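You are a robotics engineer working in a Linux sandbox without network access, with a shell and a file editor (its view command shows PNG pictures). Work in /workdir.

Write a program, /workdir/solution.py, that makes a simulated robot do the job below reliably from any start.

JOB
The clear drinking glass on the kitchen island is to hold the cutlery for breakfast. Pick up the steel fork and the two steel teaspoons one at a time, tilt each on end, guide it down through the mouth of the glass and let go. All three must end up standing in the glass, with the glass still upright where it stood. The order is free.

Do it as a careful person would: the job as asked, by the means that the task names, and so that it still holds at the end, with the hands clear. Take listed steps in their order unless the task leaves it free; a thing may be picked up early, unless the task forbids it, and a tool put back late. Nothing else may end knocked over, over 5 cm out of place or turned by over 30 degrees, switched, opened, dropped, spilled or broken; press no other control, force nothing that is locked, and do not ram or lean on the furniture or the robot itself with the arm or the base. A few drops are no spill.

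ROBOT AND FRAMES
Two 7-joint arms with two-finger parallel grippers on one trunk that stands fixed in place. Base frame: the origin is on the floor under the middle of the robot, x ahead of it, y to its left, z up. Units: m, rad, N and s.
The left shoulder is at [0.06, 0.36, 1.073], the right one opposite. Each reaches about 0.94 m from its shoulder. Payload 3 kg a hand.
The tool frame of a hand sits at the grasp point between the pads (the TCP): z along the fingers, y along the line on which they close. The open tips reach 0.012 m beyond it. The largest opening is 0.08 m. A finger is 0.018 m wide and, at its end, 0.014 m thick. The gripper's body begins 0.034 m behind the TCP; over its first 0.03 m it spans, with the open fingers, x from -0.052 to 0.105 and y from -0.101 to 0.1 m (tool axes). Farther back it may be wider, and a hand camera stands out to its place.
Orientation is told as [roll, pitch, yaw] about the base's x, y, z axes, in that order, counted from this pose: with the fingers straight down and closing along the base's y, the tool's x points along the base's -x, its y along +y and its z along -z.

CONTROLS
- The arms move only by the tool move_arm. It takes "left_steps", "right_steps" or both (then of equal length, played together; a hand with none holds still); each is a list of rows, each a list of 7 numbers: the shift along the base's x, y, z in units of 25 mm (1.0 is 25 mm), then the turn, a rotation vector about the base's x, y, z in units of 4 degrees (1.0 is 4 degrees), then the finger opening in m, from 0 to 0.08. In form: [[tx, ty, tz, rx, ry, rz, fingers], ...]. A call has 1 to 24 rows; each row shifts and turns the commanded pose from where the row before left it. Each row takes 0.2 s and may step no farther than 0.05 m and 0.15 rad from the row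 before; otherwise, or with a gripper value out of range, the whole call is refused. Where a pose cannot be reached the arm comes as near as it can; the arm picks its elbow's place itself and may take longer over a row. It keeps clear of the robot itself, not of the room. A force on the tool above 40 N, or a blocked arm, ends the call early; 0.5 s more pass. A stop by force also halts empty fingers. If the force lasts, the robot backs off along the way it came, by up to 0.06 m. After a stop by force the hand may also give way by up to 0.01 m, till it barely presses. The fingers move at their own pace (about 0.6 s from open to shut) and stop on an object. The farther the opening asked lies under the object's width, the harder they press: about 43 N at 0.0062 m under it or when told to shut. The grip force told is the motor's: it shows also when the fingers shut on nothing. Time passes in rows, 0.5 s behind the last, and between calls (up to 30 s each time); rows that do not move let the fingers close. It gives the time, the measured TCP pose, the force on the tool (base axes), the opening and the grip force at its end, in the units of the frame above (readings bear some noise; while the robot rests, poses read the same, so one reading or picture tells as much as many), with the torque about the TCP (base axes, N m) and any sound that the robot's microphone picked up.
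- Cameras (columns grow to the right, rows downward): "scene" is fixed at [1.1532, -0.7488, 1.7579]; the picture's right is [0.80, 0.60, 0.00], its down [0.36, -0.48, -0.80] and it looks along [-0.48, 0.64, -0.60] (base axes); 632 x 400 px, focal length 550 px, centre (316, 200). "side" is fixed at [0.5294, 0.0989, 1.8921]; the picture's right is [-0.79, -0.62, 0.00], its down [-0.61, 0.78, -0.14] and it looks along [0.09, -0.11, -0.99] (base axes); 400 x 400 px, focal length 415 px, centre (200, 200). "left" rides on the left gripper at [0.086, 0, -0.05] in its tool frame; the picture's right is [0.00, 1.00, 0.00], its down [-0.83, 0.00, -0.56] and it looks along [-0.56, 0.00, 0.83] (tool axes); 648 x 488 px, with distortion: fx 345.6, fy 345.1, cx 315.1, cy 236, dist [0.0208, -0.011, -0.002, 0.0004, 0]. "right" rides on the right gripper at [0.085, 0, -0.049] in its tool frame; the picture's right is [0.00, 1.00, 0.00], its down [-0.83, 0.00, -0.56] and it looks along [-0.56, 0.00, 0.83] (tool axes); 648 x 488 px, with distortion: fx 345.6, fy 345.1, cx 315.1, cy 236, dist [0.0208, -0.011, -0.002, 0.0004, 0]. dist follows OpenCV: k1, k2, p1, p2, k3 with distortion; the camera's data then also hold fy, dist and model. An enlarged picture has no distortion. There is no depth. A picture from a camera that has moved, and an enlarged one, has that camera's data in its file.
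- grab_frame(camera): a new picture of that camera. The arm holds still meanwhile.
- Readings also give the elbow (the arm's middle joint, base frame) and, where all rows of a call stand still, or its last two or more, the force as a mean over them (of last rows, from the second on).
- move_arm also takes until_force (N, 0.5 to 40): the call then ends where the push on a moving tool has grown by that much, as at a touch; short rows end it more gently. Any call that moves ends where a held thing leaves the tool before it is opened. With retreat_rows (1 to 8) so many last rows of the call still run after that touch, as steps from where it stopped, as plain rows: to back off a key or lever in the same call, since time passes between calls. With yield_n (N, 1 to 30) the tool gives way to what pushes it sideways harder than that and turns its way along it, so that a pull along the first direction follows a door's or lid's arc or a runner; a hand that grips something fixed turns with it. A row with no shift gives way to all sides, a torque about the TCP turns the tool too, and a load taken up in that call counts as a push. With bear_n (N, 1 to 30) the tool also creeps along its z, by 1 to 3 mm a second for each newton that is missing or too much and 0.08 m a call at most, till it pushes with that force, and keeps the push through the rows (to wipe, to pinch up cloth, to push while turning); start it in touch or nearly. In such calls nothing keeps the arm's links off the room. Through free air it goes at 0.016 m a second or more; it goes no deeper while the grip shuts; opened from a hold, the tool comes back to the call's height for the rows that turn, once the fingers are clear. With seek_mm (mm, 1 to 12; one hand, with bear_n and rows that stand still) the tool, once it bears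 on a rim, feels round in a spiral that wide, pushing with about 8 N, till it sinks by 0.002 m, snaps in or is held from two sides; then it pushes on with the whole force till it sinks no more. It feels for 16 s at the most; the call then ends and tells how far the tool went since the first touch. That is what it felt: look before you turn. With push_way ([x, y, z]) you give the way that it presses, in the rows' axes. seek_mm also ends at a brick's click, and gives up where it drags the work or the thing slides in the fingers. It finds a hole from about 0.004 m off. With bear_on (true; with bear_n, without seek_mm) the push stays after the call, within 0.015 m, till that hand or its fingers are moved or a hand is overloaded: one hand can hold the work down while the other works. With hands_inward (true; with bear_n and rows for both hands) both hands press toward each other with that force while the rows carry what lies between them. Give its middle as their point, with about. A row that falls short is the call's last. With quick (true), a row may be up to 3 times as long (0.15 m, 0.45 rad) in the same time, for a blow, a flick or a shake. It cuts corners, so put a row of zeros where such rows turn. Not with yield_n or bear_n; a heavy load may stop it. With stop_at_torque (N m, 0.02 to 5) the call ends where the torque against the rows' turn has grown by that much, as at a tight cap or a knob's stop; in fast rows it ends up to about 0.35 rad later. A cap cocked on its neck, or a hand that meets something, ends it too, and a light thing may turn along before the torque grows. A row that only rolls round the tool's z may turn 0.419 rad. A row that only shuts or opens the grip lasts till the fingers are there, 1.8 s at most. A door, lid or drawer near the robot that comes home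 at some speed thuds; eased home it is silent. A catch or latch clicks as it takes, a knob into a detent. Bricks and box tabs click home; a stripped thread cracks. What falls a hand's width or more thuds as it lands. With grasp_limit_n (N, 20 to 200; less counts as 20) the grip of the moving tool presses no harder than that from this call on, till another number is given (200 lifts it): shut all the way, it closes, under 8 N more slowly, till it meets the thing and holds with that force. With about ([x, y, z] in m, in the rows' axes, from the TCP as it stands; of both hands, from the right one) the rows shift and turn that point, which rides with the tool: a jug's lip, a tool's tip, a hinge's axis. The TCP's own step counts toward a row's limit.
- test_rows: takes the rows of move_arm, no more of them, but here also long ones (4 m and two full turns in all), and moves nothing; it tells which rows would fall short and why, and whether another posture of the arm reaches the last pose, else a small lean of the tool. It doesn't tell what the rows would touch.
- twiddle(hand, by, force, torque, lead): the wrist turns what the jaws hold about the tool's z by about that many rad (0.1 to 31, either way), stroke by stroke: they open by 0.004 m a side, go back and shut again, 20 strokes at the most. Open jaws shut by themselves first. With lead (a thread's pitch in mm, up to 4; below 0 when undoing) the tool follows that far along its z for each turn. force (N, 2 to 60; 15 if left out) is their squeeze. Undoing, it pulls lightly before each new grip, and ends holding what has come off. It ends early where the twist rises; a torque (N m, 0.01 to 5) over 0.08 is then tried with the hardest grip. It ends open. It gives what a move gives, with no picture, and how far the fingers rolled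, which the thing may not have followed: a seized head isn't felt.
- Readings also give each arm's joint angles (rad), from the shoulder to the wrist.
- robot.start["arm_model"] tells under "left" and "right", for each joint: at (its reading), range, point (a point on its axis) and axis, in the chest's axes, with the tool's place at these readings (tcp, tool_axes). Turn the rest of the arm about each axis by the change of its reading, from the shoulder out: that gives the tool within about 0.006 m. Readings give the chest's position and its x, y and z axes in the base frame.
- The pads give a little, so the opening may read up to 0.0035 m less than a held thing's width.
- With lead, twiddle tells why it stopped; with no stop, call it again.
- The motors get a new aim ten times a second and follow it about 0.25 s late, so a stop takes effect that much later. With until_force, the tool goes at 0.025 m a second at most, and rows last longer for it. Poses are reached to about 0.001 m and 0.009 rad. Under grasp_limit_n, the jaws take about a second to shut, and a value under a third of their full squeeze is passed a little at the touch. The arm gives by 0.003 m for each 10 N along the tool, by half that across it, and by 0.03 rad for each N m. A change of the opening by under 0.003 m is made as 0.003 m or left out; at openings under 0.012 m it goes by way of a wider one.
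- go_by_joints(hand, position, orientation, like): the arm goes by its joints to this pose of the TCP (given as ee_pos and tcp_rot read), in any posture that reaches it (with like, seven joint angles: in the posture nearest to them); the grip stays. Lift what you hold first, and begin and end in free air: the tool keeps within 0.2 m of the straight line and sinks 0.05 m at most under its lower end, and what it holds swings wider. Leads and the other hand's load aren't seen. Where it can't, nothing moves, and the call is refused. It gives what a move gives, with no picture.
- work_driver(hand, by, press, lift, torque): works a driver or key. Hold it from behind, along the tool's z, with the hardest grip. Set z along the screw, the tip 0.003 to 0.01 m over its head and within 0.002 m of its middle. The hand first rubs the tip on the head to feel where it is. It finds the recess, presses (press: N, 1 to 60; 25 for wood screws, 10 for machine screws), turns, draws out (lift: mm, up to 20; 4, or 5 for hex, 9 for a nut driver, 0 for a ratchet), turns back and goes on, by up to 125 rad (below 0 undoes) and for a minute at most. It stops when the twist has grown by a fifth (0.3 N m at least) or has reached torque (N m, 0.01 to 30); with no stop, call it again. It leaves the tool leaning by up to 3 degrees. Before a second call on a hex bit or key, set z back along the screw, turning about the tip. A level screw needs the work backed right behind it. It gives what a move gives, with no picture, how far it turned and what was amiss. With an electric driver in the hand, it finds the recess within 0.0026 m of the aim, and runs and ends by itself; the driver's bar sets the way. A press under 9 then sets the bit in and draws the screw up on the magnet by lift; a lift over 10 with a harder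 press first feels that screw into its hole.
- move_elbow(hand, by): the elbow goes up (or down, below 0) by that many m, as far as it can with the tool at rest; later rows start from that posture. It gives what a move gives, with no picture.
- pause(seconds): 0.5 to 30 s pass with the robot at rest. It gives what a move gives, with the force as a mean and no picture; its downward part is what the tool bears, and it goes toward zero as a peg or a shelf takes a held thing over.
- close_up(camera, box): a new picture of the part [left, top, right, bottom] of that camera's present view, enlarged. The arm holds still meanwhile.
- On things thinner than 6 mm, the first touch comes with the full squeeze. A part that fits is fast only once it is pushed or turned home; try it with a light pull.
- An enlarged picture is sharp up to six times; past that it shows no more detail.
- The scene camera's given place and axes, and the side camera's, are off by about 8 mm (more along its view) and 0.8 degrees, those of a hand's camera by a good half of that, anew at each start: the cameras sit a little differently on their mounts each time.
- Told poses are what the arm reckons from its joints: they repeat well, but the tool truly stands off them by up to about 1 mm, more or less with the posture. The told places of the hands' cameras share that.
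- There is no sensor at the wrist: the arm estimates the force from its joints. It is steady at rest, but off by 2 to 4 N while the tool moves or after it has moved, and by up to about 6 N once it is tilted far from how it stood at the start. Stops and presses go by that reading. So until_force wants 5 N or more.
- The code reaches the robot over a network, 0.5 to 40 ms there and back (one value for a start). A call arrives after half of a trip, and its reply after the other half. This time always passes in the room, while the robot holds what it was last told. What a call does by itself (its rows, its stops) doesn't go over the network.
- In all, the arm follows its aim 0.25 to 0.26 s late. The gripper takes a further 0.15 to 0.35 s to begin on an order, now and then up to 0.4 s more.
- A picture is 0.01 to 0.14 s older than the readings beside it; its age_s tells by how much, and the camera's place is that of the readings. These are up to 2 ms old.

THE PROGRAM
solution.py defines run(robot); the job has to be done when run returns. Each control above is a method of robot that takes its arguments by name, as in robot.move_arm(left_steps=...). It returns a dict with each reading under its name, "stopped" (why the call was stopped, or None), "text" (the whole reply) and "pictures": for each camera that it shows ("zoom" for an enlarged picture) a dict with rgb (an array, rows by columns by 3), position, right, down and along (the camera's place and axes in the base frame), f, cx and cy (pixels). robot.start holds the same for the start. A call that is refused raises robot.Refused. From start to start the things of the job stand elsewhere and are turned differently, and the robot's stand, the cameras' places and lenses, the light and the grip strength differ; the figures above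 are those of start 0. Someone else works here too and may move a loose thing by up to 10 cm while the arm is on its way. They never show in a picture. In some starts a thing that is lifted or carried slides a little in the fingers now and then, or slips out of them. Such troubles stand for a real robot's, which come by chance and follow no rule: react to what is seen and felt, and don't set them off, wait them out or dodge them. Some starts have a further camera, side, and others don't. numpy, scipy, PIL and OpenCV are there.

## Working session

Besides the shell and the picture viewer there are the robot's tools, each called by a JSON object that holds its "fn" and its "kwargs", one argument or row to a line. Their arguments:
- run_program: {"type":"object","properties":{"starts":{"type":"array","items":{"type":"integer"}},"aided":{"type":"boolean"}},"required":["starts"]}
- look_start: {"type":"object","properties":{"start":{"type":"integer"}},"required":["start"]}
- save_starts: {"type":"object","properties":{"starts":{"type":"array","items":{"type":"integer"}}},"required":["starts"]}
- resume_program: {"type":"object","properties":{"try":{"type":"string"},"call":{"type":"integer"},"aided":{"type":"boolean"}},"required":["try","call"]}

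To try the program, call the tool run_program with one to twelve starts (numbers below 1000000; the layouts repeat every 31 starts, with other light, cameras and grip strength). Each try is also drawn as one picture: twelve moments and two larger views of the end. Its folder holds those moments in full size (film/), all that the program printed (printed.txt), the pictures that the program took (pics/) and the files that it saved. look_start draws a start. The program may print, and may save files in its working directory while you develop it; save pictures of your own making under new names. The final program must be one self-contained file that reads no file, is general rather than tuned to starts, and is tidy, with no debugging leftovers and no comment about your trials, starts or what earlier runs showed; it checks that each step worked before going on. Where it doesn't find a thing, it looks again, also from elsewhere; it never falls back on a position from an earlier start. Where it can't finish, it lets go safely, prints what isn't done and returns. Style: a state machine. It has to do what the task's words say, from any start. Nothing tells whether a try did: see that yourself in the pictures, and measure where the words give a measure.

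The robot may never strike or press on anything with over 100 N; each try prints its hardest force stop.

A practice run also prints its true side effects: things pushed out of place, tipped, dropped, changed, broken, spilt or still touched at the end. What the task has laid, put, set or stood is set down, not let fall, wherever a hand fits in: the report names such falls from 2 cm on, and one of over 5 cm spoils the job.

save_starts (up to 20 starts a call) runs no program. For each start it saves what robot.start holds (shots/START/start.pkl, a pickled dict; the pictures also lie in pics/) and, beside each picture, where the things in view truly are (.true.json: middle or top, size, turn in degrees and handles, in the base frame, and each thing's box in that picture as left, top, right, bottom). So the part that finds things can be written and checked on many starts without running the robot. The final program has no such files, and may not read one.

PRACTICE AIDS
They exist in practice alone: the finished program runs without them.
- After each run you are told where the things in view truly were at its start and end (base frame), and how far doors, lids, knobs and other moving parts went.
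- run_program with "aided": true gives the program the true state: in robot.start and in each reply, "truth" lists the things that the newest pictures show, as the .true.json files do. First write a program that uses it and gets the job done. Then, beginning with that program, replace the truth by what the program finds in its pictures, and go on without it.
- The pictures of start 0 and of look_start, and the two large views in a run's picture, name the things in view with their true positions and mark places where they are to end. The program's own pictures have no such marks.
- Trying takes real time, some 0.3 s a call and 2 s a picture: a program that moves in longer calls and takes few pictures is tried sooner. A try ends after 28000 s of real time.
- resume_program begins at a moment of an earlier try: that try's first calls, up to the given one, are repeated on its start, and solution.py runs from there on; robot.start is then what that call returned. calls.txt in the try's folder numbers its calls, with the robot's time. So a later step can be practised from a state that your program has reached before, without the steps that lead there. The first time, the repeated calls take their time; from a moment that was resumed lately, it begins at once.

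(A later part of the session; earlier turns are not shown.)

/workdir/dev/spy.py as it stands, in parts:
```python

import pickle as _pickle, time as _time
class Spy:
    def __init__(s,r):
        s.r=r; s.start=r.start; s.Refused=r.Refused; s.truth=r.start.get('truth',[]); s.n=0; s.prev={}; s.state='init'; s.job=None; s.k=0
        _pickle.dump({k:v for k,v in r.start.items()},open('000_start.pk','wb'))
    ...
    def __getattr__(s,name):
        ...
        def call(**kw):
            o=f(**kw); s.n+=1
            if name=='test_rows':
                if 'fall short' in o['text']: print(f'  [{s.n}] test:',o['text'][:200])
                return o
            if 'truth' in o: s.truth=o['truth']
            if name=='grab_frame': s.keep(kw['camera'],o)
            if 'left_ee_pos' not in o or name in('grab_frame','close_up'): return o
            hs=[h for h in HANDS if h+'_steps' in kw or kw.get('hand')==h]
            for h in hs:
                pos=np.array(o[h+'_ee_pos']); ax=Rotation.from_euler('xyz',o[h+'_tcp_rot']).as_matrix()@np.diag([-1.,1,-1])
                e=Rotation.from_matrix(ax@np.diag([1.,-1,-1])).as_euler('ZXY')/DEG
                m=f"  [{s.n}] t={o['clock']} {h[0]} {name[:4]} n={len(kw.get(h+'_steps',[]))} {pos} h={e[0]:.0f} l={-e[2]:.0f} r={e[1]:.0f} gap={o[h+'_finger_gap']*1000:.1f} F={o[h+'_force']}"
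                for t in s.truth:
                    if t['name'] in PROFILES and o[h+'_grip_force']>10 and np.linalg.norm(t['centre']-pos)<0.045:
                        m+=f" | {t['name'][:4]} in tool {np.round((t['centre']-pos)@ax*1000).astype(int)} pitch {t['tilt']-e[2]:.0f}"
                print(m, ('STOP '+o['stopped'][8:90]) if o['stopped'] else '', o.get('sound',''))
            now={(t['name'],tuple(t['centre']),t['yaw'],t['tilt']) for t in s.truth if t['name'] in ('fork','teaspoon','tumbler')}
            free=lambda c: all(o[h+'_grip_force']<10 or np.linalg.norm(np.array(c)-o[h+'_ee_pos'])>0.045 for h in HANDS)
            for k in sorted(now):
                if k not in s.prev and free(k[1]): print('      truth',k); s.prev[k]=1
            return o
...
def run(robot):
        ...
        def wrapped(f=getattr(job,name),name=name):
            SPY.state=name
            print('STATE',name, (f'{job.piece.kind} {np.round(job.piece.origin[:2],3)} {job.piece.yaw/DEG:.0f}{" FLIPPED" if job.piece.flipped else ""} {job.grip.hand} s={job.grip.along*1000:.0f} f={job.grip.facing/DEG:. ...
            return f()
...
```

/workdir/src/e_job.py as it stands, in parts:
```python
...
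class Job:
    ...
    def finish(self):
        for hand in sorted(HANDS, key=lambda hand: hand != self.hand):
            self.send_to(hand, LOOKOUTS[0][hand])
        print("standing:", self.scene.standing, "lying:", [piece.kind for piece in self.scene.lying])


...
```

{"fn": "run_program", "kwargs": {
  "starts": [2,3],
  "aided": true
}}

```text
start 2: the program ran to its end; ended at 155 s after 117 calls; force stops 0; side effects: none; picture: runs/006_start2/film.png
truly, at the start (base frame, m): fork middle [0.725, 0.055, 0.921], turned 24.0 degrees; tumbler middle [0.877, -0.115, 0.956], turned 105.0 degrees; teaspoon middle [0.812, -0.299, 0.917], turned 70.0 degrees; teaspoon middle [0.707, -0.103, 0.917], turned -17.0 degrees
truly, at the end (base frame, m): fork middle [0.904, -0.106, 1.002], turned -161.0 degrees; tumbler middle [0.877, -0.115, 0.956], turned 105.0 degrees; teaspoon middle [0.906, -0.104, 0.987], turned -113.0 degrees; teaspoon middle [0.901, -0.103, 0.986], turned -106.0 degrees
truly, parts that move: island middle top drawer slides from 0 (shut) to 360 (open) mm: 0 at the start, 0 to 0 on the way, 0 at the end; island right drawer slides from 0 (shut) to 360 (open) mm: 0 at the start, 0 to 0 on the way, 0 at the end; island middle second drawer slides from 0 (shut) to 360 (open) mm: 0 at the start, 0 to 0 on the way, 0 at the end; island left drawer slides from 0 (shut) to 360 (open) mm: 0 at the start, 0 to 0 on the way, 0 at the end
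3]  
  [90] t=117.0 r move n=16 [ 0.6314 -0.0351  1.1933] h=-70 l=18 r=0 gap=27.4 F=[1.6, 2.0, -0.2]  
  [91] t=120.8 r move n=16 [0.6892 0.1135 1.039 ] h=34 l=34 r=-0 gap=27.4 F=[0.6, 0.1, -0.8]  
STATE descend 
  [93] t=122.5 r move n=6 [0.6885 0.1145 0.9514] h=34 l=34 r=-0 gap=27.4 F=[1.4, -2.1, 0.0]  
STATE grasp 
  [95] t=123.7 r move n=3 [0.6888 0.1138 0.9298] h=34 l=34 r=-0 gap=27.4 F=[2.2, -0.3, 0.5]  
  [96] t=126.1 r move n=11 [0.6888 0.1135 0.9253] h=34 l=34 r=-0 gap=27.7 F=[1.9, -1.3, 0.7] STOP in row 9 (right hand): the force on the tool changed by as much as was asked; the  
  [97] t=127.4 r move n=1 [0.6888 0.1135 0.9253] h=34 l=34 r=-0 gap=7.9 F=[2.3, -1.1, 0.5] | fork in tool [19  1 18] pitch 34  
  [98] t=128.5 r move n=3 [0.6888 0.113  0.9548] h=34 l=34 r=-0 gap=7.9 F=[2.1, -0.7, -1.3] | fork in tool [20  1 18] pitch 34  
STATE carry 
  [100] t=133.9 r move n=21 [ 0.7483 -0.0299  1.0571] h=-78 l=9 r=0 gap=7.9 F=[0.9, 2.6, -1.7] | fork in tool [18  0 20] pitch 39  
  [101] t=138.4 r move n=20 [ 0.8058 -0.1703  1.1455] h=172 l=-15 r=0 gap=7.9 F=[0.6, 1.6, 0.4] | fork in tool [16 -1 20] pitch 40  
STATE tilt_on_end 
  [104] t=141.9 r move n=12 [ 0.855  -0.1216  1.1402] h=-163 l=-58 r=0 gap=7.9 F=[0.5, 1.7, -2.5] | fork in tool [15 -1 19] pitch 39  
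STATE lower 
  [106] t=145.1 r move n=7 [ 0.8675 -0.1192  1.0773] h=-164 l=-52 r=-0 gap=7.9 F=[0.5, 0.2, -0.2] | fork in tool [16 -1 19] pitch 39  
      truth ('teaspoon', (0.89, -0.112, 0.98), -161.0, 56)
      truth ('teaspoon', (0.894, -0.111, 0.98), -161.0, 57)
  [107] t=146.2 r move n=1 [ 0.8675 -0.1192  1.0772] h=-164 l=-52 r=-0 gap=19.8 F=[0.8, 0.1, -0.2]  
      truth ('fork', (0.904, -0.106, 1.002), -161.0, 60)
      truth ('teaspoon', (0.901, -0.104, 0.986), -106.0, 77)
      truth ('teaspoon', (0.906, -0.104, 0.987), -113.0, 75)
  [108] t=147.7 r move n=5 [ 0.8545 -0.1221  1.1403] h=-164 l=-58 r=0 gap=19.8 F=[0.6, 1.7, -1.0]  
      truth ('teaspoon', (0.901, -0.103, 0.986), -106.0, 77)
STATE confirm 
  [110] t=150.2 r move n=10 [ 0.8064 -0.1708  1.1454] h=171 l=-15 r=-0 gap=19.8 F=[-0.1, 0.9, 1.3]  
STATE survey 
  [113] t=152.4 r move n=8 [ 0.5713 -0.1904  1.3198] h=180 l=-0 r=0 gap=19.8 F=[2.6, 0.2, 1.4]  
  [115] t=155.5 l move n=9 [0.5697 0.1915 1.321 ] h=-180 l=-0 r=-0 gap=19.8 F=[0.6, 1.6, -1.6]  
STATE choose 
STATE finish 
standing: [('fork', np.float64(0.3217505543966422)), ('teaspoon', np.float64(0.3625442372645076)), ('teaspoon', np.float64(0.4636476090008061))] lying: []

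start 3: the program ran to its end; ended at 148 s after 114 calls; force stops 0; side effects: none; picture: runs/006_start3/film.png
truly, at the start (base frame, m): fork middle [0.776, 0.209, 0.921], turned 25.0 degrees; tumbler middle [0.869, 0.038, 0.956], turned -176.0 degrees; teaspoon middle [0.687, -0.004, 0.917], turned -82.0 degrees; teaspoon middle [0.639, -0.145, 0.917], turned -161.0 degrees
truly, at the end (base frame, m): fork middle [0.891, 0.049, 1.005], turned -156.0 degrees; tumbler middle [0.869, 0.038, 0.956], turned -176.0 degrees; teaspoon middle [0.895, 0.047, 0.984], turned 152.0 degrees; teaspoon middle [0.889, 0.051, 0.984], turned -93.0 degrees
truly, parts that move: island middle top drawer slides from 0 (shut) to 360 (open) mm: 0 at the start, 0 to 0 on the way, 0 at the end; island middle second drawer slides from 0 (shut) to 360 (open) mm: 0 at the start, 0 to 0 on the way, 0 at the end; island right drawer slides from 0 (shut) to 360 (open) mm: 0 at the start, 0 to 0 on the way, 0 at the end; island left drawer slides from 0 (shut) to 360 (open) mm: 0 at the start, 0 to 0 on the way, 0 at the end
 gap=20.4 F=[-0.6, 0.7, -0.2]  
STATE choose 
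STATE approach fork [0.776 0.209] 25 right s=-38 f=0 l=34 r=0 c=0.49 
  [85] t=103.0 l move n=9 [0.4196 0.4793 1.3387] h=152 l=-0 r=-0 gap=20.4 F=[-0.7, 0.5, 1.5]  
  [87] t=107.1 r move n=16 [0.6596 0.0123 1.1879] h=-71 l=18 r=0 gap=27.6 F=[-1.5, 1.6, 1.6]  
  [88] t=110.8 r move n=15 [0.7421 0.1927 1.0391] h=25 l=34 r=0 gap=27.6 F=[-0.8, 2.2, 1.2]  
STATE descend 
  [90] t=112.6 r move n=6 [0.7418 0.1936 0.9504] h=25 l=34 r=0 gap=27.6 F=[-0.7, 3.7, 2.6]  
STATE grasp 
  [92] t=113.8 r move n=3 [0.7419 0.1931 0.9292] h=25 l=34 r=0 gap=27.6 F=[-0.6, 3.0, 3.0]  
  [93] t=116.4 r move n=11 [0.7416 0.193  0.9247] h=25 l=34 r=0 gap=27.6 F=[-1.1, 3.2, 1.7] STOP in row 11 (right hand): the force on the tool changed by as much as was asked; the 
  [94] t=117.6 r move n=1 [0.7417 0.1929 0.9247] h=25 l=34 r=0 gap=8.6 F=[-0.9, 2.8, 1.5] | fork in tool [29  0 24] pitch 34  
  [95] t=118.7 r move n=3 [0.7418 0.1928 0.9544] h=25 l=34 r=0 gap=8.6 F=[0.3, 3.6, 0.7] | fork in tool [29  0 25] pitch 34  
STATE carry 
  [97] t=124.2 r move n=21 [0.6833 0.0502 1.1259] h=-63 l=13 r=-0 gap=8.6 F=[-0.9, 2.3, 0.0] | fork in tool [28  0 25] pitch 34  
  [98] t=129.1 r move n=21 [ 0.7729 -0.0292  1.1803] h=-178 l=-15 r=0 gap=8.6 F=[-1.8, 3.1, 0.9] | fork in tool [29  1 24] pitch 35  
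STATE tilt_on_end 
  [101] t=134.0 r move n=18 [0.8504 0.0304 1.1529] h=-154 l=-58 r=1 gap=8.6 F=[-1.7, 2.9, -0.1] | fork in tool [29  1 24] pitch 35  
STATE lower 
  [103] t=137.2 r move n=7 [0.8628 0.0355 1.0894] h=-154 l=-52 r=0 gap=8.6 F=[-1.6, 4.1, 2.4] | fork in tool [29  1 24] pitch 35  
  [104] t=138.4 r move n=1 [0.8629 0.0355 1.0894] h=-154 l=-52 r=0 gap=19.6 F=[-1.6, 4.0, 3.0]  
      truth ('fork', (0.891, 0.049, 1.005), -156.0, 63)
      truth ('teaspoon', (0.889, 0.051, 0.984), -93.0, 77)
      truth ('teaspoon', (0.895, 0.047, 0.984), 152.0, 67)
  [105] t=139.9 r move n=5 [0.8505 0.0291 1.1526] h=-154 l=-58 r=0 gap=19.6 F=[-2.1, 3.4, -0.1]  
STATE confirm 
  [107] t=142.7 r move n=10 [ 0.7719 -0.0293  1.1801] h=-179 l=-15 r=0 gap=19.6 F=[-0.9, 2.4, 1.6]  
STATE survey 
  [110] t=145.1 r move n=8 [ 0.5697 -0.19    1.3199] h=-180 l=0 r=0 gap=19.6 F=[0.1, 1.3, 1.1]  
  [112] t=148.3 l move n=9 [0.5691 0.1906 1.3187] h=-180 l=-1 r=0 gap=20.4 F=[-1.5, -1.5, -0.3]  
STATE choose 
STATE finish 
standing: [('fork', np.float64(0.46364760900080587)), ('teaspoon', np.float64(0.33324430111167247)), ('teaspoon', np.float64(0.5763752205911832))] lying: []
```

```bash
cd /workdir && python3 - <<'EOF'
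s=open('dev/spy.py').read()
s=s.replace("import pickle as _pickle, time as _time\n","import pickle as _pickle, time as _time\ndef log(*a):\n    with open('log.txt','a') as f: print(*a,file=f)\n")
s=s.replace("print(f'  [","log(f'  [").replace("print(m,","log(m,").replace("print('      truth'","log('      truth'").replace("print('STATE'","log('STATE'")
open('dev/spy.py','w').write(s)
e=open('src/e_job.py').read()
e=e.replace('''print("standing:", self.scene.standing, "lying:"''','''print("standing:", len(self.scene.standing), "lying:"''')
open('src/e_job.py','w').write(e)
EOF
cat src/a_geometry.py src/b_plan.py src/d_rig.py src/e_job.py dev/aided.py dev/spy.py > solution.py; python3 -c "import solution"
```

```text
(no output)
```

{"fn": "run_program", "kwargs": {
  "starts": [4,5,6,7,8,10,13,20,21,22,29,31],
  "aided": true
}}

```text
start 4: the program ran to its end; ended at 159 s after 118 calls; force stops 0; side effects: none; picture: runs/007_start4/film.png
truly, at the start (base frame, m): fork middle [0.75, 0.185, 0.921], turned -41.0 degrees; tumbler middle [0.837, -0.146, 0.956], turned 136.0 degrees; teaspoon middle [0.697, -0.251, 0.917], turned 14.0 degrees; teaspoon middle [0.647, -0.119, 0.917], turned -52.0 degrees
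truly, at the end (base frame, m): fork middle [0.862, -0.143, 1.004], turned -174.0 degrees; tumbler middle [0.837, -0.146, 0.956], turned 136.0 degrees; teaspoon middle [0.862, -0.137, 0.984], turned -116.0 degrees; teaspoon middle [0.864, -0.149, 0.985], turned -143.0 degrees
truly, parts that move: island middle top drawer slides from 0 (shut) to 360 (open) mm: 0 at the start, 0 to 0 on the way, 0 at the end; island middle second drawer slides from 0 (shut) to 360 (open) mm: 0 at the start, 0 to 0 on the way, 0 at the end; kitchen scale tare button slides from 0 (shut) to 2 (open) mm: -0 at the start, -0 to -0 on the way, -0 at the end; island left drawer slides from 0 (shut) to 360 (open) mm: 0 at the start, 0 to 0 on the way, 0 at the end
standing: 3 lying: []

start 5: the program ran to its end; ended at 123 s after 99 calls; force stops 0; side effects: none; picture: runs/007_start5/film.png
truly, at the start (base frame, m): fork middle [0.688, 0.137, 0.921], turned -40.0 degrees; tumbler middle [0.85, -0.088, 0.956], turned 134.0 degrees; teaspoon middle [0.699, -0.232, 0.917], turned 116.0 degrees; teaspoon middle [0.584, -0.172, 0.917], turned 119.0 degrees
truly, at the end (base frame, m): fork middle [0.871, -0.08, 1.006], turned -159.0 degrees; tumbler middle [0.85, -0.088, 0.956], turned 134.0 degrees; teaspoon middle [0.877, -0.076, 0.987], turned -148.0 degrees; teaspoon middle [0.875, -0.081, 0.987], turned -157.0 degrees
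truly, parts that move: island middle top drawer slides from 0 (shut) to 360 (open) mm: 0 at the start, 0 to 0 on the way, 0 at the end; island right drawer slides from 0 (shut) to 360 (open) mm: 0 at the start, 0 to 0 on the way, 0 at the end; island middle second drawer slides from 0 (shut) to 360 (open) mm: 0 at the start, 0 to 0 on the way, 0 at the end
standing: 3 lying: []

start 6: the program ran to its end; ended at 349 s after 245 calls; force stops 0; side effects: none; picture: runs/007_start6/film.png
truly, at the start (base frame, m): fork middle [0.67, -0.013, 0.921], turned 177.0 degrees; tumbler middle [0.87, 0.088, 0.956], turned -38.0 degrees; teaspoon middle [0.721, -0.198, 0.917], turned -153.0 degrees; teaspoon middle [0.571, -0.215, 0.917], turned -54.0 degrees
truly, at the end (base frame, m): fork middle [0.898, 0.085, 1.002], turned 174.0 degrees; tumbler middle [0.87, 0.088, 0.956], turned -37.0 degrees; teaspoon middle [0.896, 0.078, 0.984], turned 111.0 degrees; teaspoon middle [0.898, 0.088, 0.985], turned 133.0 degrees
truly, parts that move: kitchen scale tare button slides from 0 (shut) to 2 (open) mm: -0 at the start, -0 to -0 on the way, -0 at the end; island middle top drawer slides from 0 (shut) to 360 (open) mm: 0 at the start, 0 to 0 on the way, 0 at the end; island middle second drawer slides from 0 (shut) to 360 (open) mm: 0 at the start, 0 to 0 on the way, 0 at the end; island right drawer slides from 0 (shut) to 360 (open) mm: 0 at the start, 0 to 0 on the way, 0 at the end
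standing: 3 lying: []

start 7: the program ran to its end; ended at 2309 s after 1681 calls; force stops 0; side effects: none; picture: runs/007_start7/film.png
truly, at the start (base frame, m): fork middle [0.694, 0.226, 0.921], turned -114.0 degrees; tumbler middle [0.962, 0.144, 0.956], turned 56.0 degrees; teaspoon middle [0.732, -0.152, 0.917], turned 65.0 degrees; teaspoon middle [0.654, -0.154, 0.917], turned -88.0 degrees
truly, at the end (base frame, m): fork middle [0.694, 0.226, 0.921], turned -114.0 degrees; tumbler middle [0.962, 0.144, 0.956], turned 56.0 degrees; teaspoon middle [0.759, 0.04, 0.917], turned 18.0 degrees; teaspoon middle [0.748, -0.118, 0.917], turned -22.0 degrees
truly, parts that move: island middle top drawer slides from 0 (shut) to 360 (open) mm: 0 at the start, 0 to 0 on the way, 0 at the end; island right drawer slides from 0 (shut) to 360 (open) mm: 0 at the start, 0 to 0 on the way, 0 at the end; island middle second drawer slides from 0 (shut) to 360 (open) mm: 0 at the start, 0 to 0 on the way, 0 at the end
standing: 0 lying: ['fork', 'teaspoon', 'teaspoon']

start 8: the program ran to its end; ended at 1927 s after 1593 calls; force stops 0; side effects: none; picture: runs/007_start8/film.png
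truly, at the start (base frame, m): fork middle [0.79, 0.139, 0.921], turned -105.0 degrees; tumbler middle [0.953, -0.182, 0.956], turned 98.0 degrees; teaspoon middle [0.802, -0.288, 0.917], turned 147.0 degrees; teaspoon middle [0.652, -0.185, 0.917], turned -154.0 degrees
truly, at the end (base frame, m): fork middle [0.79, 0.139, 0.921], turned -105.0 degrees; tumbler middle [0.953, -0.182, 0.956], turned 98.0 degrees; teaspoon middle [0.759, -0.32, 0.917], turned 80.0 degrees; teaspoon middle [0.685, -0.151, 0.917], turned -111.0 degrees
truly, parts that move: island right drawer slides from 0 (shut) to 360 (open) mm: 0 at the start, 0 to 0 on the way, 0 at the end; island middle top drawer slides from 0 (shut) to 360 (open) mm: 0 at the start, 0 to 0 on the way, 0 at the end; island middle second drawer slides from 0 (shut) to 360 (open) mm: 0 at the start, 0 to 0 on the way, 0 at the end
standing: 0 lying: ['fork', 'teaspoon', 'teaspoon']

start 10: the program ran to its end; ended at 2107 s after 1574 calls; force stops 0; side effects: none; picture: runs/007_start10/film.png
truly, at the start (base frame, m): fork middle [0.738, 0.101, 0.921], turned 13.0 degrees; tumbler middle [0.972, 0.199, 0.956], turned 2.0 degrees; teaspoon middle [0.78, -0.204, 0.917], turned 98.0 degrees; teaspoon middle [0.749, -0.048, 0.917], turned -112.0 degrees
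truly, at the end (base frame, m): fork middle [0.738, 0.101, 0.921], turned 13.0 degrees; tumbler middle [0.972, 0.199, 0.956], turned 2.0 degrees; teaspoon middle [0.721, -0.2, 0.917], turned -20.0 degrees; teaspoon middle [0.719, -0.041, 0.917], turned -100.0 degrees
truly, parts that move: island right drawer slides from 0 (shut) to 360 (open) mm: 0 at the start, 0 to 0 on the way, 0 at the end; island middle top drawer slides from 0 (shut) to 360 (open) mm: 0 at the start, 0 to 0 on the way, 0 at the end; island middle second drawer slides from 0 (shut) to 360 (open) mm: 0 at the start, 0 to 0 on the way, 0 at the end
standing: 0 lying: ['fork', 'teaspoon', 'teaspoon']

start 13: the program ran to its end; ended at 209 s after 157 calls; force stops 0; side effects: none; picture: runs/007_start13/film.png
truly, at the start (base frame, m): fork middle [0.698, 0.156, 0.921], turned 22.0 degrees; tumbler middle [0.928, 0.11, 0.956], turned -124.0 degrees; teaspoon middle [0.826, -0.205, 0.917], turned 116.0 degrees; teaspoon middle [0.606, -0.152, 0.917], turned 84.0 degrees
truly, at the end (base frame, m): fork middle [0.935, 0.108, 1.013], turned 156.0 degrees; tumbler middle [0.928, 0.11, 0.956], turned -124.0 degrees; teaspoon middle [0.951, 0.106, 0.983], turned 148.0 degrees; teaspoon middle [0.943, 0.094, 0.982], turned 164.0 degrees
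truly, parts that move: island middle top drawer slides from 0 (shut) to 360 (open) mm: 0 at the start, 0 to 0 on the way, 0 at the end; island right drawer slides from 0 (shut) to 360 (open) mm: 0 at the start, 0 to 0 on the way, 0 at the end; island middle second drawer slides from 0 (shut) to 360 (open) mm: 0 at the start, 0 to 0 on the way, 0 at the end; island left drawer slides from 0 (shut) to 360 (open) mm: 0 at the start, 0 to 0 on the way, 0 at the end
standing: 3 lying: []

start 20: the program ran to its end; ended at 227 s after 175 calls; force stops 0; side effects: none; picture: runs/007_start20/film.png
truly, at the start (base frame, m): fork middle [0.749, 0.066, 0.921], turned -71.0 degrees; tumbler middle [0.621, -0.01, 0.956], turned -63.0 degrees; teaspoon middle [0.809, -0.206, 0.917], turned -134.0 degrees; teaspoon middle [0.691, -0.321, 0.917], turned 71.0 degrees
truly, at the end (base frame, m): fork middle [0.644, -0.007, 1.006], turned -167.0 degrees; tumbler middle [0.621, -0.01, 0.956], turned -63.0 degrees; teaspoon middle [0.645, -0.001, 0.986], turned -175.0 degrees; teaspoon middle [0.649, 0.0, 0.987], turned -176.0 degrees
truly, parts that move: island middle top drawer slides from 0 (shut) to 360 (open) mm: 0 at the start, 0 to 0 on the way, 0 at the end; island right drawer slides from 0 (shut) to 360 (open) mm: 0 at the start, 0 to 0 on the way, 0 at the end; island middle second drawer slides from 0 (shut) to 360 (open) mm: 0 at the start, 0 to 0 on the way, 0 at the end; island left drawer slides from 0 (shut) to 360 (open) mm: 0 at the start, 0 to 0 on the way, 0 at the end
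standing: 3 lying: []

start 21: the program ran to its end; ended at 187 s after 132 calls; force stops 0; side effects: none; picture: runs/007_start21/film.png
truly, at the start (base frame, m): fork middle [0.805, 0.149, 0.921], turned -132.0 degrees; tumbler middle [0.852, -0.126, 0.956], turned 174.0 degrees; teaspoon middle [0.762, -0.139, 0.917], turned -87.0 degrees; teaspoon middle [0.64, -0.287, 0.917], turned 27.0 degrees
truly, at the end (base frame, m): fork middle [0.873, -0.118, 1.006], turned -163.0 degrees; tumbler middle [0.852, -0.126, 0.956], turned 174.0 degrees; teaspoon middle [0.876, -0.118, 0.986], turned -149.0 degrees; teaspoon middle [0.881, -0.119, 0.987], turned -150.0 degrees
truly, parts that move: island middle top drawer slides from 0 (shut) to 360 (open) mm: 0 at the start, 0 to 0 on the way, 0 at the end; island right drawer slides from 0 (shut) to 360 (open) mm: 0 at the start, 0 to 0 on the way, 0 at the end; island middle second drawer slides from 0 (shut) to 360 (open) mm: 0 at the start, 0 to 0 on the way, 0 at the end; kitchen scale tare button slides from 0 (shut) to 2 (open) mm: -0 at the start, -0 to -0 on the way, -0 at the end; island left drawer slides from 0 (shut) to 360 (open) mm: 0 at the start, 0 to 0 on the way, 0 at the end
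standing: 3 lying: []

start 22: the program ran to its end; ended at 2030 s after 1560 calls; force stops 0; side effects: none; picture: runs/007_start22/film.png
truly, at the start (base frame, m): fork middle [0.829, 0.109, 0.921], turned 166.0 degrees; tumbler middle [0.953, -0.168, 0.956], turned -102.0 degrees; teaspoon middle [0.801, -0.173, 0.917], turned -96.0 degrees; teaspoon middle [0.707, -0.181, 0.917], turned -60.0 degrees
truly, at the end (base frame, m): fork middle [0.829, 0.109, 0.921], turned 166.0 degrees; tumbler middle [0.953, -0.168, 0.956], turned -102.0 degrees; teaspoon middle [0.761, -0.039, 0.917], turned -40.0 degrees; teaspoon middle [0.722, -0.189, 0.917], turned -62.0 degrees
truly, parts that move: island right drawer slides from 0 (shut) to 360 (open) mm: 0 at the start, 0 to 0 on the way, 0 at the end; island middle top drawer slides from 0 (shut) to 360 (open) mm: 0 at the start, 0 to 0 on the way, 0 at the end; island middle second drawer slides from 0 (shut) to 360 (open) mm: 0 at the start, 0 to 0 on the way, 0 at the end
standing: 0 lying: ['fork', 'teaspoon', 'teaspoon']

start 29: the program ran to its end; ended at 167 s after 130 calls; force stops 0; side effects: none; picture: runs/007_start29/film.png
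truly, at the start (base frame, m): fork middle [0.754, 0.108, 0.921], turned 164.0 degrees; tumbler middle [0.941, -0.212, 0.956], turned -83.0 degrees; teaspoon middle [0.703, -0.119, 0.917], turned -38.0 degrees; teaspoon middle [0.674, -0.247, 0.917], turned 166.0 degrees
truly, at the end (base frame, m): fork middle [0.967, -0.214, 1.004], turned 175.0 degrees; tumbler middle [0.941, -0.212, 0.956], turned -83.0 degrees; teaspoon middle [0.967, -0.21, 0.984], turned -126.0 degrees; teaspoon middle [0.967, -0.222, 0.984], turned -151.0 degrees
truly, parts that move: island middle top drawer slides from 0 (shut) to 360 (open) mm: 0 at the start, 0 to 0 on the way, 0 at the end; island middle second drawer slides from 0 (shut) to 360 (open) mm: 0 at the start, 0 to 0 on the way, 0 at the end; island right drawer slides from 0 (shut) to 360 (open) mm: 0 at the start, 0 to 0 on the way, 0 at the end
standing: 3 lying: []

start 31: the program ran to its end; ended at 161 s after 118 calls; force stops 0; side effects: none; picture: runs/007_start31/film.png
truly, at the start (base frame, m): fork middle [0.767, 0.208, 0.921], turned -32.0 degrees; tumbler middle [0.77, 0.041, 0.956], turned 151.0 degrees; teaspoon middle [0.793, -0.056, 0.917], turned -166.0 degrees; teaspoon middle [0.619, -0.174, 0.917], turned 99.0 degrees
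truly, at the end (base frame, m): fork middle [0.791, 0.05, 1.005], turned -155.0 degrees; tumbler middle [0.77, 0.041, 0.956], turned 151.0 degrees; teaspoon middle [0.795, 0.05, 0.985], turned -175.0 degrees; teaspoon middle [0.795, 0.056, 0.987], turned -169.0 degrees
truly, parts that move: island middle top drawer slides from 0 (shut) to 360 (open) mm: 0 at the start, 0 to 0 on the way, 0 at the end; island right drawer slides from 0 (shut) to 360 (open) mm: 0 at the start, 0 to 0 on the way, 0 at the end; island left drawer slides from 0 (shut) to 360 (open) mm: 0 at the start, 0 to 0 on the way, 0 at the end; kitchen scale tare button slides from 0 (shut) to 2 (open) mm: -0 at the start, -0 to -0 on the way, -0 at the end; island middle second drawer slides from 0 (shut) to 360 (open) mm: 0 at the start, 0 to 0 on the way, 0 at the end
standing: 3 lying: []
```

```bash
cd /workdir; grep -v truth runs/007_start7/log.txt | cut -c1-150 | head -42; echo; for n in 4 5 6 13 20 21 29 31; do echo "== $n: $(grep STATE runs/007_start$n/log.txt | awk '{printf "%s ", substr($2,1,5)}')"; grep -c "left the tool" runs/007_start$n/log.txt; done; grep -h "test:" runs/007*/log.txt | cut -c1-200 | sed 's/\[[0-9]*\]//' | cut -c1-170 | sort | uniq -c | sort -rn | head -8
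```

```text
STATE survey 
  [2] t=1.4 r move n=4 [ 0.5698 -0.1893  1.3191] h=180 l=-0 r=0 gap=19.8 F=[-0.1, -1.2, 1.4]  
  [4] t=3.1 l move n=3 [0.57   0.1899 1.3202] h=-180 l=-0 r=-0 gap=20.5 F=[-1.6, 2.1, -2.2]  
STATE look_into_glass 
  [8] t=5.5 r move n=9 [ 0.4186 -0.4799  1.3391] h=-151 l=-0 r=-0 gap=19.8 F=[1.2, -2.8, 0.1]  
STATE survey 
  [10] t=7.9 r move n=9 [ 0.5696 -0.1889  1.3201] h=180 l=0 r=0 gap=19.8 F=[-1.6, -0.3, 0.5]  
STATE choose 
STATE approach teaspoon [ 0.732 -0.152] 65 right s=0 f=180 l=0 r=0 c=0.98 -> [0.72 0.04] 60
  [14] t=12.7 l move n=9 [0.4194 0.4804 1.3398] h=151 l=-0 r=0 gap=20.5 F=[-0.7, 1.7, -1.1]  
  [16] t=15.1 r move n=9 [ 0.732  -0.1521  1.0379] h=-115 l=0 r=-0 gap=23.8 F=[1.3, -0.3, 0.9]  
STATE descend 
  [18] t=16.8 r move n=6 [ 0.7323 -0.1523  0.9477] h=-115 l=0 r=0 gap=23.8 F=[2.3, -1.9, 1.0]  
STATE back_off 
  [20] t=17.6 r move n=1 [ 0.7324 -0.1525  0.9479] h=-115 l=0 r=0 gap=23.8 F=[2.3, -1.8, 1.0]  
  [21] t=18.9 r move n=4 [ 0.732  -0.1526  0.9879] h=-115 l=0 r=-0 gap=23.8 F=[0.2, -1.9, 0.1]  
STATE survey 
  [23] t=21.5 r move n=10 [ 0.5702 -0.1904  1.3206] h=180 l=-0 r=0 gap=19.8 F=[0.0, -1.3, 0.5]  
  [25] t=23.9 l move n=9 [0.5699 0.1902 1.3204] h=-180 l=-0 r=0 gap=20.5 F=[-1.4, 2.0, -1.4]  
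STATE choose 
STATE approach teaspoon [ 0.733 -0.204] 64 right s=0 f=180 l=0 r=0 c=1.05 -> [0.72 0.04] 60
  [29] t=28.1 l move n=9 [0.4195 0.4798 1.3399] h=151 l=-0 r=0 gap=20.5 F=[-0.1, 1.9, -1.3]  
  [31] t=30.5 r move n=9 [ 0.7327 -0.2047  1.0386] h=-116 l=0 r=0 gap=23.8 F=[0.0, -0.6, 2.3]  
STATE descend 
  [33] t=32.3 r move n=6 [ 0.733  -0.2046  0.9494] h=-116 l=-0 r=0 gap=23.8 F=[0.4, 0.1, 2.2]  
STATE grasp 
  [35] t=33.5 r move n=3 [ 0.7331 -0.2046  0.9277] h=-116 l=0 r=0 gap=23.8 F=[-1.2, -1.4, 0.2]  
  [36] t=35.8 r move n=11 [ 0.7333 -0.2049  0.9226] h=-116 l=-0 r=0 gap=23.8 F=[-0.8, -1.2, 2.7] STOP in row 9 (right hand): the force on the tool cha
  [37] t=36.9 r move n=1 [ 0.7333 -0.2049  0.9226] h=-116 l=-0 r=0 gap=5.3 F=[-0.5, -1.0, 2.3] | teas in tool [-1  1  6] pitch 4  
  [38] t=38.1 r move n=3 [ 0.7329 -0.2047  0.9523] h=-116 l=-0 r=0 gap=5.3 F=[0.6, -2.1, 0.8] | teas in tool [-1  0  5] pitch 4  
STATE lay_over 
  [40] t=40.8 r move n=10 [0.7202 0.0406 0.9514] h=-120 l=-0 r=-0 gap=0.0 F=[0.7, -2.2, 2.5] | teas in tool [17 -4 34] pitch 18 STOP in row 10 (right 
STATE put_back 
STATE back_off 
  [41] t=42.0 r move n=1 [0.72   0.0404 0.9511] h=-120 l=-0 r=-0 gap=24.1 F=[0.7, -2.1, 1.1]  
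  [42] t=43.3 r move n=4 [0.7203 0.04   0.9911] h=-120 l=-0 r=-0 gap=24.1 F=[0.0, 0.1, 0.0]  
STATE survey 
  [44] t=46.2 r move n=12 [ 0.5698 -0.1897  1.3196] h=180 l=-0 r=0 gap=20.1 F=[0.6, -1.2, 0.8]  
  [46] t=48.6 l move n=9 [0.5704 0.1898 1.3198] h=-180 l=-0 r=0 gap=20.5 F=[0.1, 2.0, 0.1]  
STATE choose 
STATE approach teaspoon [0.715 0.024] 61 left s=-24 f=0 l=34 r=0 c=0.04 
  [50] t=51.6 r move n=9 [ 0.4196 -0.4794  1.3398] h=-152 l=-0 r=-0 gap=20.1 F=[-1.9, -2.2, 1.5]  

== 4: surve look_ choos appro desce grasp carry tilt_ lower confi surve choos appro desce grasp carry tilt_ lower confi surve choos appro desce grasp lay_o choos appro desce grasp carry tilt_ lower confi surve choos finis 
0
== 5: surve look_ choos appro desce grasp carry tilt_ lower confi surve choos appro desce grasp carry tilt_ tilt_ lower confi surve choos appro desce grasp carry tilt_ lower confi surve choos finis 
0
== 6: surve look_ choos appro desce grasp lay_o put_b back_ surve choos appro desce grasp carry put_b surve choos appro desce grasp carry put_b surve choos appro desce back_ surve choos appro desce grasp back_ surve choos appro desce grasp back_ surve choos appro desce grasp carry tilt_ lower confi surve choos appro desce grasp carry tilt_ lower confi surve choos appro desce grasp lay_o choos appro desce grasp carry tilt_ lower confi surve choos finis 
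3
== 13: surve look_ choos appro desce grasp lay_o put_b back_ surve choos appro desce grasp carry tilt_ lower confi surve choos appro desce back_ surve choos appro desce grasp lay_o choos appro desce grasp carry tilt_ lower confi surve choos appro desce grasp carry tilt_ lower confi surve choos finis 
1
== 20: surve look_ choos appro desce grasp lay_o put_b back_ surve choos appro desce grasp lay_o choos appro desce grasp carry tilt_ lower confi surve choos appro desce grasp back_ surve choos appro desce grasp carry tilt_ lower confi surve choos appro desce grasp carry put_b back_ surve choos appro desce grasp carry tilt_ lower confi surve choos finis 
3
== 21: surve look_ choos appro desce grasp lay_o choos appro desce grasp carry tilt_ lower confi surve choos appro desce grasp carry tilt_ lower confi surve choos appro desce grasp lay_o choos appro desce grasp carry tilt_ lower confi surve choos finis 
0
== 29: surve look_ choos appro desce back_ surve choos appro desce grasp carry tilt_ lower confi surve choos appro desce grasp carry tilt_ lower confi surve choos appro desce grasp lay_o choos appro desce grasp carry tilt_ lower confi surve choos finis 
0
== 31: surve look_ choos appro desce grasp lay_o choos appro desce grasp carry tilt_ lower confi surve choos appro desce grasp carry tilt_ lower confi surve choos appro desce grasp carry tilt_ lower confi surve choos finis 
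0
```

```bash
cd /workdir && tail -32 runs/007_start13/log.txt | cut -c1-170; for n in 7 8 10 22; do echo $n $(grep -c "left the tool" runs/007_start$n/log.txt) $(grep -c "STATE grasp" runs/007_start$n/log.txt); done;  grep -h tumbler runs/007*/log.txt | wc -l
```

```text
STATE choose 
STATE approach fork [0.698 0.156] 22 left s=-25 f=0 l=34 r=0 c=0.01 
  [128] t=172.8 r move n=9 [ 0.4179 -0.4811  1.34  ] h=-152 l=0 r=-1 gap=20.4 F=[0.7, 2.1, -1.1]  
  [130] t=176.0 l move n=13 [0.6286 0.1669 1.1872] h=95 l=19 r=0 gap=27.6 F=[0.7, 1.5, 2.7]  
  [131] t=178.9 l move n=12 [0.6775 0.1467 1.0399] h=22 l=34 r=-0 gap=27.6 F=[1.9, 1.0, 0.5]  
STATE descend 
  [133] t=180.6 l move n=6 [0.6779 0.1467 0.95  ] h=22 l=34 r=-0 gap=27.6 F=[0.6, 0.8, 0.2]  
STATE grasp 
  [135] t=181.8 l move n=3 [0.6775 0.1469 0.9297] h=22 l=34 r=-0 gap=27.6 F=[0.8, 1.2, 1.3]  
  [136] t=183.9 l move n=11 [0.6775 0.1471 0.9255] h=22 l=34 r=0 gap=27.6 F=[-0.4, -1.0, 1.4] STOP in row 8 (left hand): the force on the tool changed by as much as was a
  [137] t=185.0 l move n=1 [0.6775 0.1471 0.9255] h=22 l=34 r=0 gap=7.6 F=[-0.3, -0.5, 1.2] | fork in tool [16  0 16] pitch 34  
  [138] t=186.1 l move n=3 [0.6773 0.147  0.9552] h=22 l=34 r=0 gap=7.6 F=[-0.2, 0.0, -0.8] | fork in tool [16  0 16] pitch 34  
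STATE carry 
  [140] t=189.9 l move n=13 [0.7449 0.1356 1.0756] h=82 l=9 r=-0 gap=7.6 F=[1.1, 0.3, -1.8] | fork in tool [16  0 16] pitch 34  
  [141] t=192.8 l move n=12 [0.8113 0.1245 1.1798] h=139 l=-15 r=-0 gap=7.6 F=[0.0, 0.7, -1.2] | fork in tool [17  1 16] pitch 34  
STATE tilt_on_end 
  [144] t=195.7 l move n=8 [0.9112 0.1208 1.1369] h=144 l=-58 r=0 gap=7.6 F=[-1.7, -0.4, -0.8] | fork in tool [17  1 17] pitch 34  
STATE lower 
  [146] t=198.9 l move n=7 [0.9214 0.1131 1.0733] h=144 l=-53 r=-0 gap=7.6 F=[-0.2, 0.4, 1.2] | fork in tool [16  1 16] pitch 33  
      truth ('teaspoon', (0.943, 0.108, 0.979), 152.0, 63)
  [147] t=200.0 l move n=1 [0.9216 0.1132 1.0732] h=144 l=-53 r=-0 gap=19.6 F=[-1.5, 0.5, 1.3]  
      truth ('fork', (0.935, 0.108, 1.013), 156.0, 74)
      truth ('teaspoon', (0.943, 0.094, 0.982), 164.0, 62)
      truth ('teaspoon', (0.951, 0.106, 0.983), 148.0, 66)
  [148] t=201.6 l move n=5 [0.9108 0.1203 1.1372] h=144 l=-58 r=-0 gap=19.6 F=[-0.3, 0.3, -0.6]  
STATE confirm 
  [150] t=203.8 l move n=8 [0.812  0.1236 1.179 ] h=139 l=-15 r=-0 gap=19.6 F=[0.0, -0.5, 1.0]  
STATE survey 
  [153] t=206.8 l move n=8 [0.5712 0.1887 1.3189] h=180 l=0 r=-0 gap=19.6 F=[0.8, -0.5, 0.0]  
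  [155] t=209.1 r move n=9 [ 0.5679 -0.1905  1.3208] h=179 l=0 r=-0 gap=20.4 F=[2.0, 1.6, 0.1]  
STATE choose 
STATE finish 
7 9 79
8 7 79
10 0 92
22 7 86
14
```

```bash
cd /workdir && grep -v "n=9 \[.\?0.4\|n=1\?[0-9] \[.\?0.5[67]" runs/007_start6/log.txt | cut -c1-165 | sed 's/ F=\[[^]]*\]//' | sed -n 18,125p
```

```text
  [22] t=25.7 r move n=3 [ 0.717  -0.2001  0.9546] h=-153 l=20 r=0 gap=4.6 | teas in tool [-7  0  6] pitch 20  
STATE lay_over 
  [24] t=29.5 r move n=20 [ 0.7221 -0.1679  0.9586] h=-44 l=20 r=-0 gap=0.0 | teas in tool [-24   1  36] pitch 38 STOP in row 17 (right hand): th
STATE put_back 
STATE back_off 
  [25] t=30.6 r move n=1 [ 0.722  -0.168   0.9586] h=-44 l=20 r=0 gap=23.9  
      truth ('teaspoon', (0.714, -0.162, 0.917), -52.0, 18)
  [26] t=31.9 r move n=4 [ 0.7218 -0.1678  0.9985] h=-44 l=20 r=-0 gap=23.9  
STATE survey 
  [28] t=36.7 r move n=21 [ 0.5702 -0.1899  1.3188] h=180 l=0 r=-0 gap=19.9  
STATE choose 
STATE approach teaspoon [ 0.714 -0.162] -52 right s=-24 f=0 l=34 r=0 c=0.63 
  [36] t=47.2 r move n=21 [ 0.6983 -0.1436  1.0397] h=-52 l=34 r=0 gap=27.9  
STATE descend 
  [38] t=49.0 r move n=6 [ 0.6988 -0.1437  0.9514] h=-52 l=34 r=0 gap=27.9  
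STATE grasp 
  [40] t=50.2 r move n=3 [ 0.6989 -0.1443  0.9297] h=-52 l=34 r=0 gap=27.9  
  [41] t=52.4 r move n=11 [ 0.6988 -0.1439  0.925 ] h=-52 l=34 r=0 gap=27.9 STOP in row 8 (right hand): the force on the tool changed by as much a
  [42] t=53.7 r move n=1 [ 0.6988 -0.144   0.9251] h=-52 l=34 r=0 gap=6.1 | teas in tool [14  0 20] pitch 50  
  [43] t=54.9 r move n=3 [ 0.6994 -0.1441  0.9552] h=-52 l=34 r=0 gap=6.1 | teas in tool [15  0 20] pitch 50  
STATE carry 
STATE put_back 
  [45] t=55.9 r move n=1 [ 0.699  -0.1439  0.9551] h=-52 l=34 r=0 gap=6.1 | teas in tool [15 -1 20] pitch 50  
  [46] t=57.1 r move n=3 [ 0.6991 -0.1433  0.9305] h=-52 l=34 r=0 gap=6.1 | teas in tool [16  0 20] pitch 50  
  [47] t=59.5 r move n=11 [ 0.6993 -0.1436  0.9253] h=-52 l=34 r=0 gap=6.1 | teas in tool [15  0 20] pitch 50 STOP in row 9 (right hand): the forc
  [48] t=60.6 r move n=1 [ 0.6995 -0.1438  0.9252] h=-52 l=34 r=0 gap=28.1  
      truth ('teaspoon', (0.714, -0.163, 0.917), -51.0, 18)
  [49] t=61.9 r move n=4 [ 0.6992 -0.1441  0.9647] h=-52 l=34 r=0 gap=28.1  
STATE survey 
  [51] t=67.1 r move n=23 [ 0.5703 -0.1897  1.3198] h=180 l=0 r=-0 gap=20.1  
STATE choose 
STATE approach teaspoon [ 0.714 -0.163] -51 right s=-24 f=0 l=34 r=0 c=0.63 
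  [59] t=77.7 r move n=21 [ 0.6986 -0.1435  1.0406] h=-51 l=34 r=-0 gap=28.1  
STATE descend 
  [61] t=79.4 r move n=6 [ 0.699  -0.1435  0.9525] h=-51 l=34 r=0 gap=28.1  
STATE grasp 
  [63] t=80.6 r move n=3 [ 0.6992 -0.1437  0.9309] h=-51 l=34 r=-0 gap=28.1  
  [64] t=83.2 r move n=11 [ 0.699  -0.1435  0.9249] h=-51 l=34 r=-0 gap=28.1 STOP in row 10 (right hand): the force on the tool changed by as muc
  [65] t=84.3 r move n=1 [ 0.6991 -0.1433  0.9254] h=-51 l=34 r=0 gap=5.9 | teas in tool [16 -1 20] pitch 57  
  [66] t=85.4 r move n=3 [ 0.6991 -0.1442  0.9547] h=-51 l=34 r=-0 gap=1.7 | teas in tool [17 -3 18] pitch 125  
STATE carry 
STATE put_back 
  [68] t=86.5 r move n=1 [ 0.6994 -0.1455  0.9549] h=-51 l=34 r=0 gap=1.7 | teas in tool [16 -3 18] pitch 126  
  [69] t=87.6 r move n=3 [ 0.6995 -0.1456  0.9299] h=-51 l=34 r=0 gap=1.7 | teas in tool [17 -3 19] pitch 125  
  [70] t=89.5 r move n=11 [ 0.6997 -0.1457  0.9266] h=-51 l=34 r=0 gap=1.7 | teas in tool [16 -3 19] pitch 126 STOP in row 7 (right hand): the forc
  [71] t=90.6 r move n=1 [ 0.6997 -0.1457  0.9265] h=-51 l=34 r=0 gap=27.7  
      truth ('teaspoon', (0.725, -0.154, 0.917), -34.0, 13)
  [72] t=92.0 r move n=4 [ 0.6993 -0.1461  0.9661] h=-51 l=34 r=0 gap=27.7  
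STATE survey 
  [74] t=97.1 r move n=23 [ 0.5701 -0.1894  1.319 ] h=-180 l=-0 r=0 gap=19.8  
STATE choose 
STATE approach teaspoon [ 0.725 -0.154] -34 left s=-24 f=0 l=34 r=0 c=0.05 
  [82] t=106.4 l move n=16 [0.6399 0.0237 1.1829] h=72 l=17 r=0 gap=27.6  
  [83] t=110.2 l move n=16 [ 0.7069 -0.1409  1.0396] h=-34 l=34 r=0 gap=27.6  
STATE descend 
  [85] t=111.9 l move n=6 [ 0.7072 -0.1411  0.9513] h=-34 l=34 r=0 gap=27.6  
      truth ('teaspoon', (0.714, -0.227, 0.917), -34.0, 4)
STATE back_off 
  [87] t=112.7 l move n=1 [ 0.7073 -0.1408  0.951 ] h=-34 l=34 r=0 gap=27.6  
      truth ('teaspoon', (0.713, -0.235, 0.917), -34.0, 5)
  [88] t=114.0 l move n=4 [ 0.7074 -0.1406  0.9908] h=-34 l=34 r=0 gap=27.6  
STATE survey 
  [90] t=118.0 l move n=17 [0.6411 0.0225 1.1805] h=72 l=17 r=0 gap=19.6  
STATE choose 
STATE approach teaspoon [ 0.713 -0.235] -34 left s=-24 f=0 l=34 r=0 c=0.10 
  [99] t=130.9 l move n=16 [ 0.6345 -0.0158  1.1802] h=72 l=17 r=0 gap=27.6  
  [100] t=134.6 l move n=16 [ 0.6965 -0.2192  1.0379] h=-34 l=34 r=0 gap=27.6  
STATE descend 
  [102] t=136.4 l move n=6 [ 0.6958 -0.2203  0.9496] h=-34 l=34 r=0 gap=27.6  
STATE grasp 
  [104] t=137.6 l move n=3 [ 0.6955 -0.2203  0.928 ] h=-34 l=34 r=0 gap=27.6  
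  [105] t=139.7 l move n=11 [ 0.6954 -0.2201  0.9252] h=-34 l=34 r=0 gap=27.6 STOP in row 8 (left hand): the force on the tool changed by as much
  [106] t=140.8 l move n=1 [ 0.6953 -0.2201  0.9252] h=-34 l=34 r=0 gap=6.5 | teas in tool [14  0 20] pitch 34  
  [107] t=142.1 l move n=3 [ 0.6959 -0.2193  0.955 ] h=-34 l=34 r=0 gap=0.0 | teas in tool [-7 -1 41] pitch 34 STOP in row 3 (left hand): the hel
STATE back_off 
  [108] t=143.2 l move n=1 [ 0.6959 -0.2193  0.955 ] h=-34 l=34 r=0 gap=27.9  
      truth ('teaspoon', (0.711, -0.228, 0.917), -34.0, 0)
  [109] t=144.6 l move n=4 [ 0.6956 -0.2197  0.995 ] h=-34 l=34 r=0 gap=27.9  
STATE survey 
  [111] t=148.5 l move n=17 [ 0.6335 -0.0171  1.1817] h=72 l=17 r=0 gap=19.9  
STATE choose 
STATE approach teaspoon [ 0.711 -0.228] -34 left s=-24 f=0 l=34 r=0 c=0.08 
  [120] t=162.2 l move n=16 [ 0.6296 -0.0141  1.1829] h=72 l=17 r=-0 gap=27.9  
  [121] t=166.1 l move n=16 [ 0.69   -0.2153  1.0395] h=-34 l=34 r=0 gap=27.9  
STATE descend 
  [123] t=167.9 l move n=6 [ 0.6901 -0.2151  0.9499] h=-34 l=34 r=0 gap=27.9  
STATE grasp 
  [125] t=169.1 l move n=3 [ 0.69   -0.215   0.9292] h=-34 l=34 r=0 gap=27.9  
  [126] t=171.3 l move n=11 [ 0.6899 -0.2148  0.9251] h=-34 l=34 r=0 gap=27.9 STOP in row 8 (left hand): the force on the tool changed by as much 
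  [127] t=172.6 l move n=1 [ 0.6899 -0.2148  0.9253] h=-34 l=34 r=0 gap=6.5 | teas in tool [15  0 20] pitch 34  
  [128] t=173.8 l move n=3 [ 0.6899 -0.2145  0.9544] h=-34 l=34 r=0 gap=0.0 | teas in tool [-4 -1 42] pitch 34 STOP in row 3 (left hand): the he
STATE back_off 
  [129] t=175.0 l move n=1 [ 0.6899 -0.2145  0.9544] h=-34 l=34 r=0 gap=27.9  
      truth ('teaspoon', (0.707, -0.225, 0.917), -35.0, 0)
  [130] t=176.3 l move n=4 [ 0.6904 -0.2142  0.9942] h=-34 l=34 r=0 gap=27.9  
STATE survey 
  [132] t=180.3 l move n=17 [ 0.6307 -0.0146  1.1815] h=72 l=17 r=-0 gap=19.9  
STATE choose 
STATE approach teaspoon [ 0.707 -0.225] -35 left s=-24 f=0 l=34 r=0 c=0.07 
  [141] t=194.2 l move n=16 [ 0.6289 -0.0106  1.1824] h=72 l=17 r=0 gap=27.9  
  [142] t=198.1 l move n=16 [ 0.6874 -0.2104  1.0387] h=-35 l=34 r=0 gap=27.9  
STATE descend 
  [144] t=199.9 l move n=6 [ 0.6872 -0.2103  0.9497] h=-35 l=34 r=0 gap=27.9  
STATE grasp 
  [146] t=201.1 l move n=3 [ 0.6872 -0.21    0.9284] h=-35 l=34 r=0 gap=27.9  
  [147] t=203.4 l move n=11 [ 0.6872 -0.2101  0.9252] h=-35 l=34 r=0 gap=27.9 STOP in row 9 (left hand): the force on the tool changed by as much
  [148] t=204.5 l move n=1 [ 0.6872 -0.2101  0.9251] h=-35 l=34 r=0 gap=6.7 | teas in tool [16 -1 21] pitch 36  
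  [149] t=205.7 l move n=3 [ 0.687  -0.2103  0.9546] h=-35 l=34 r=0 gap=6.7 | teas in tool [16  1 20] pitch 36  
```

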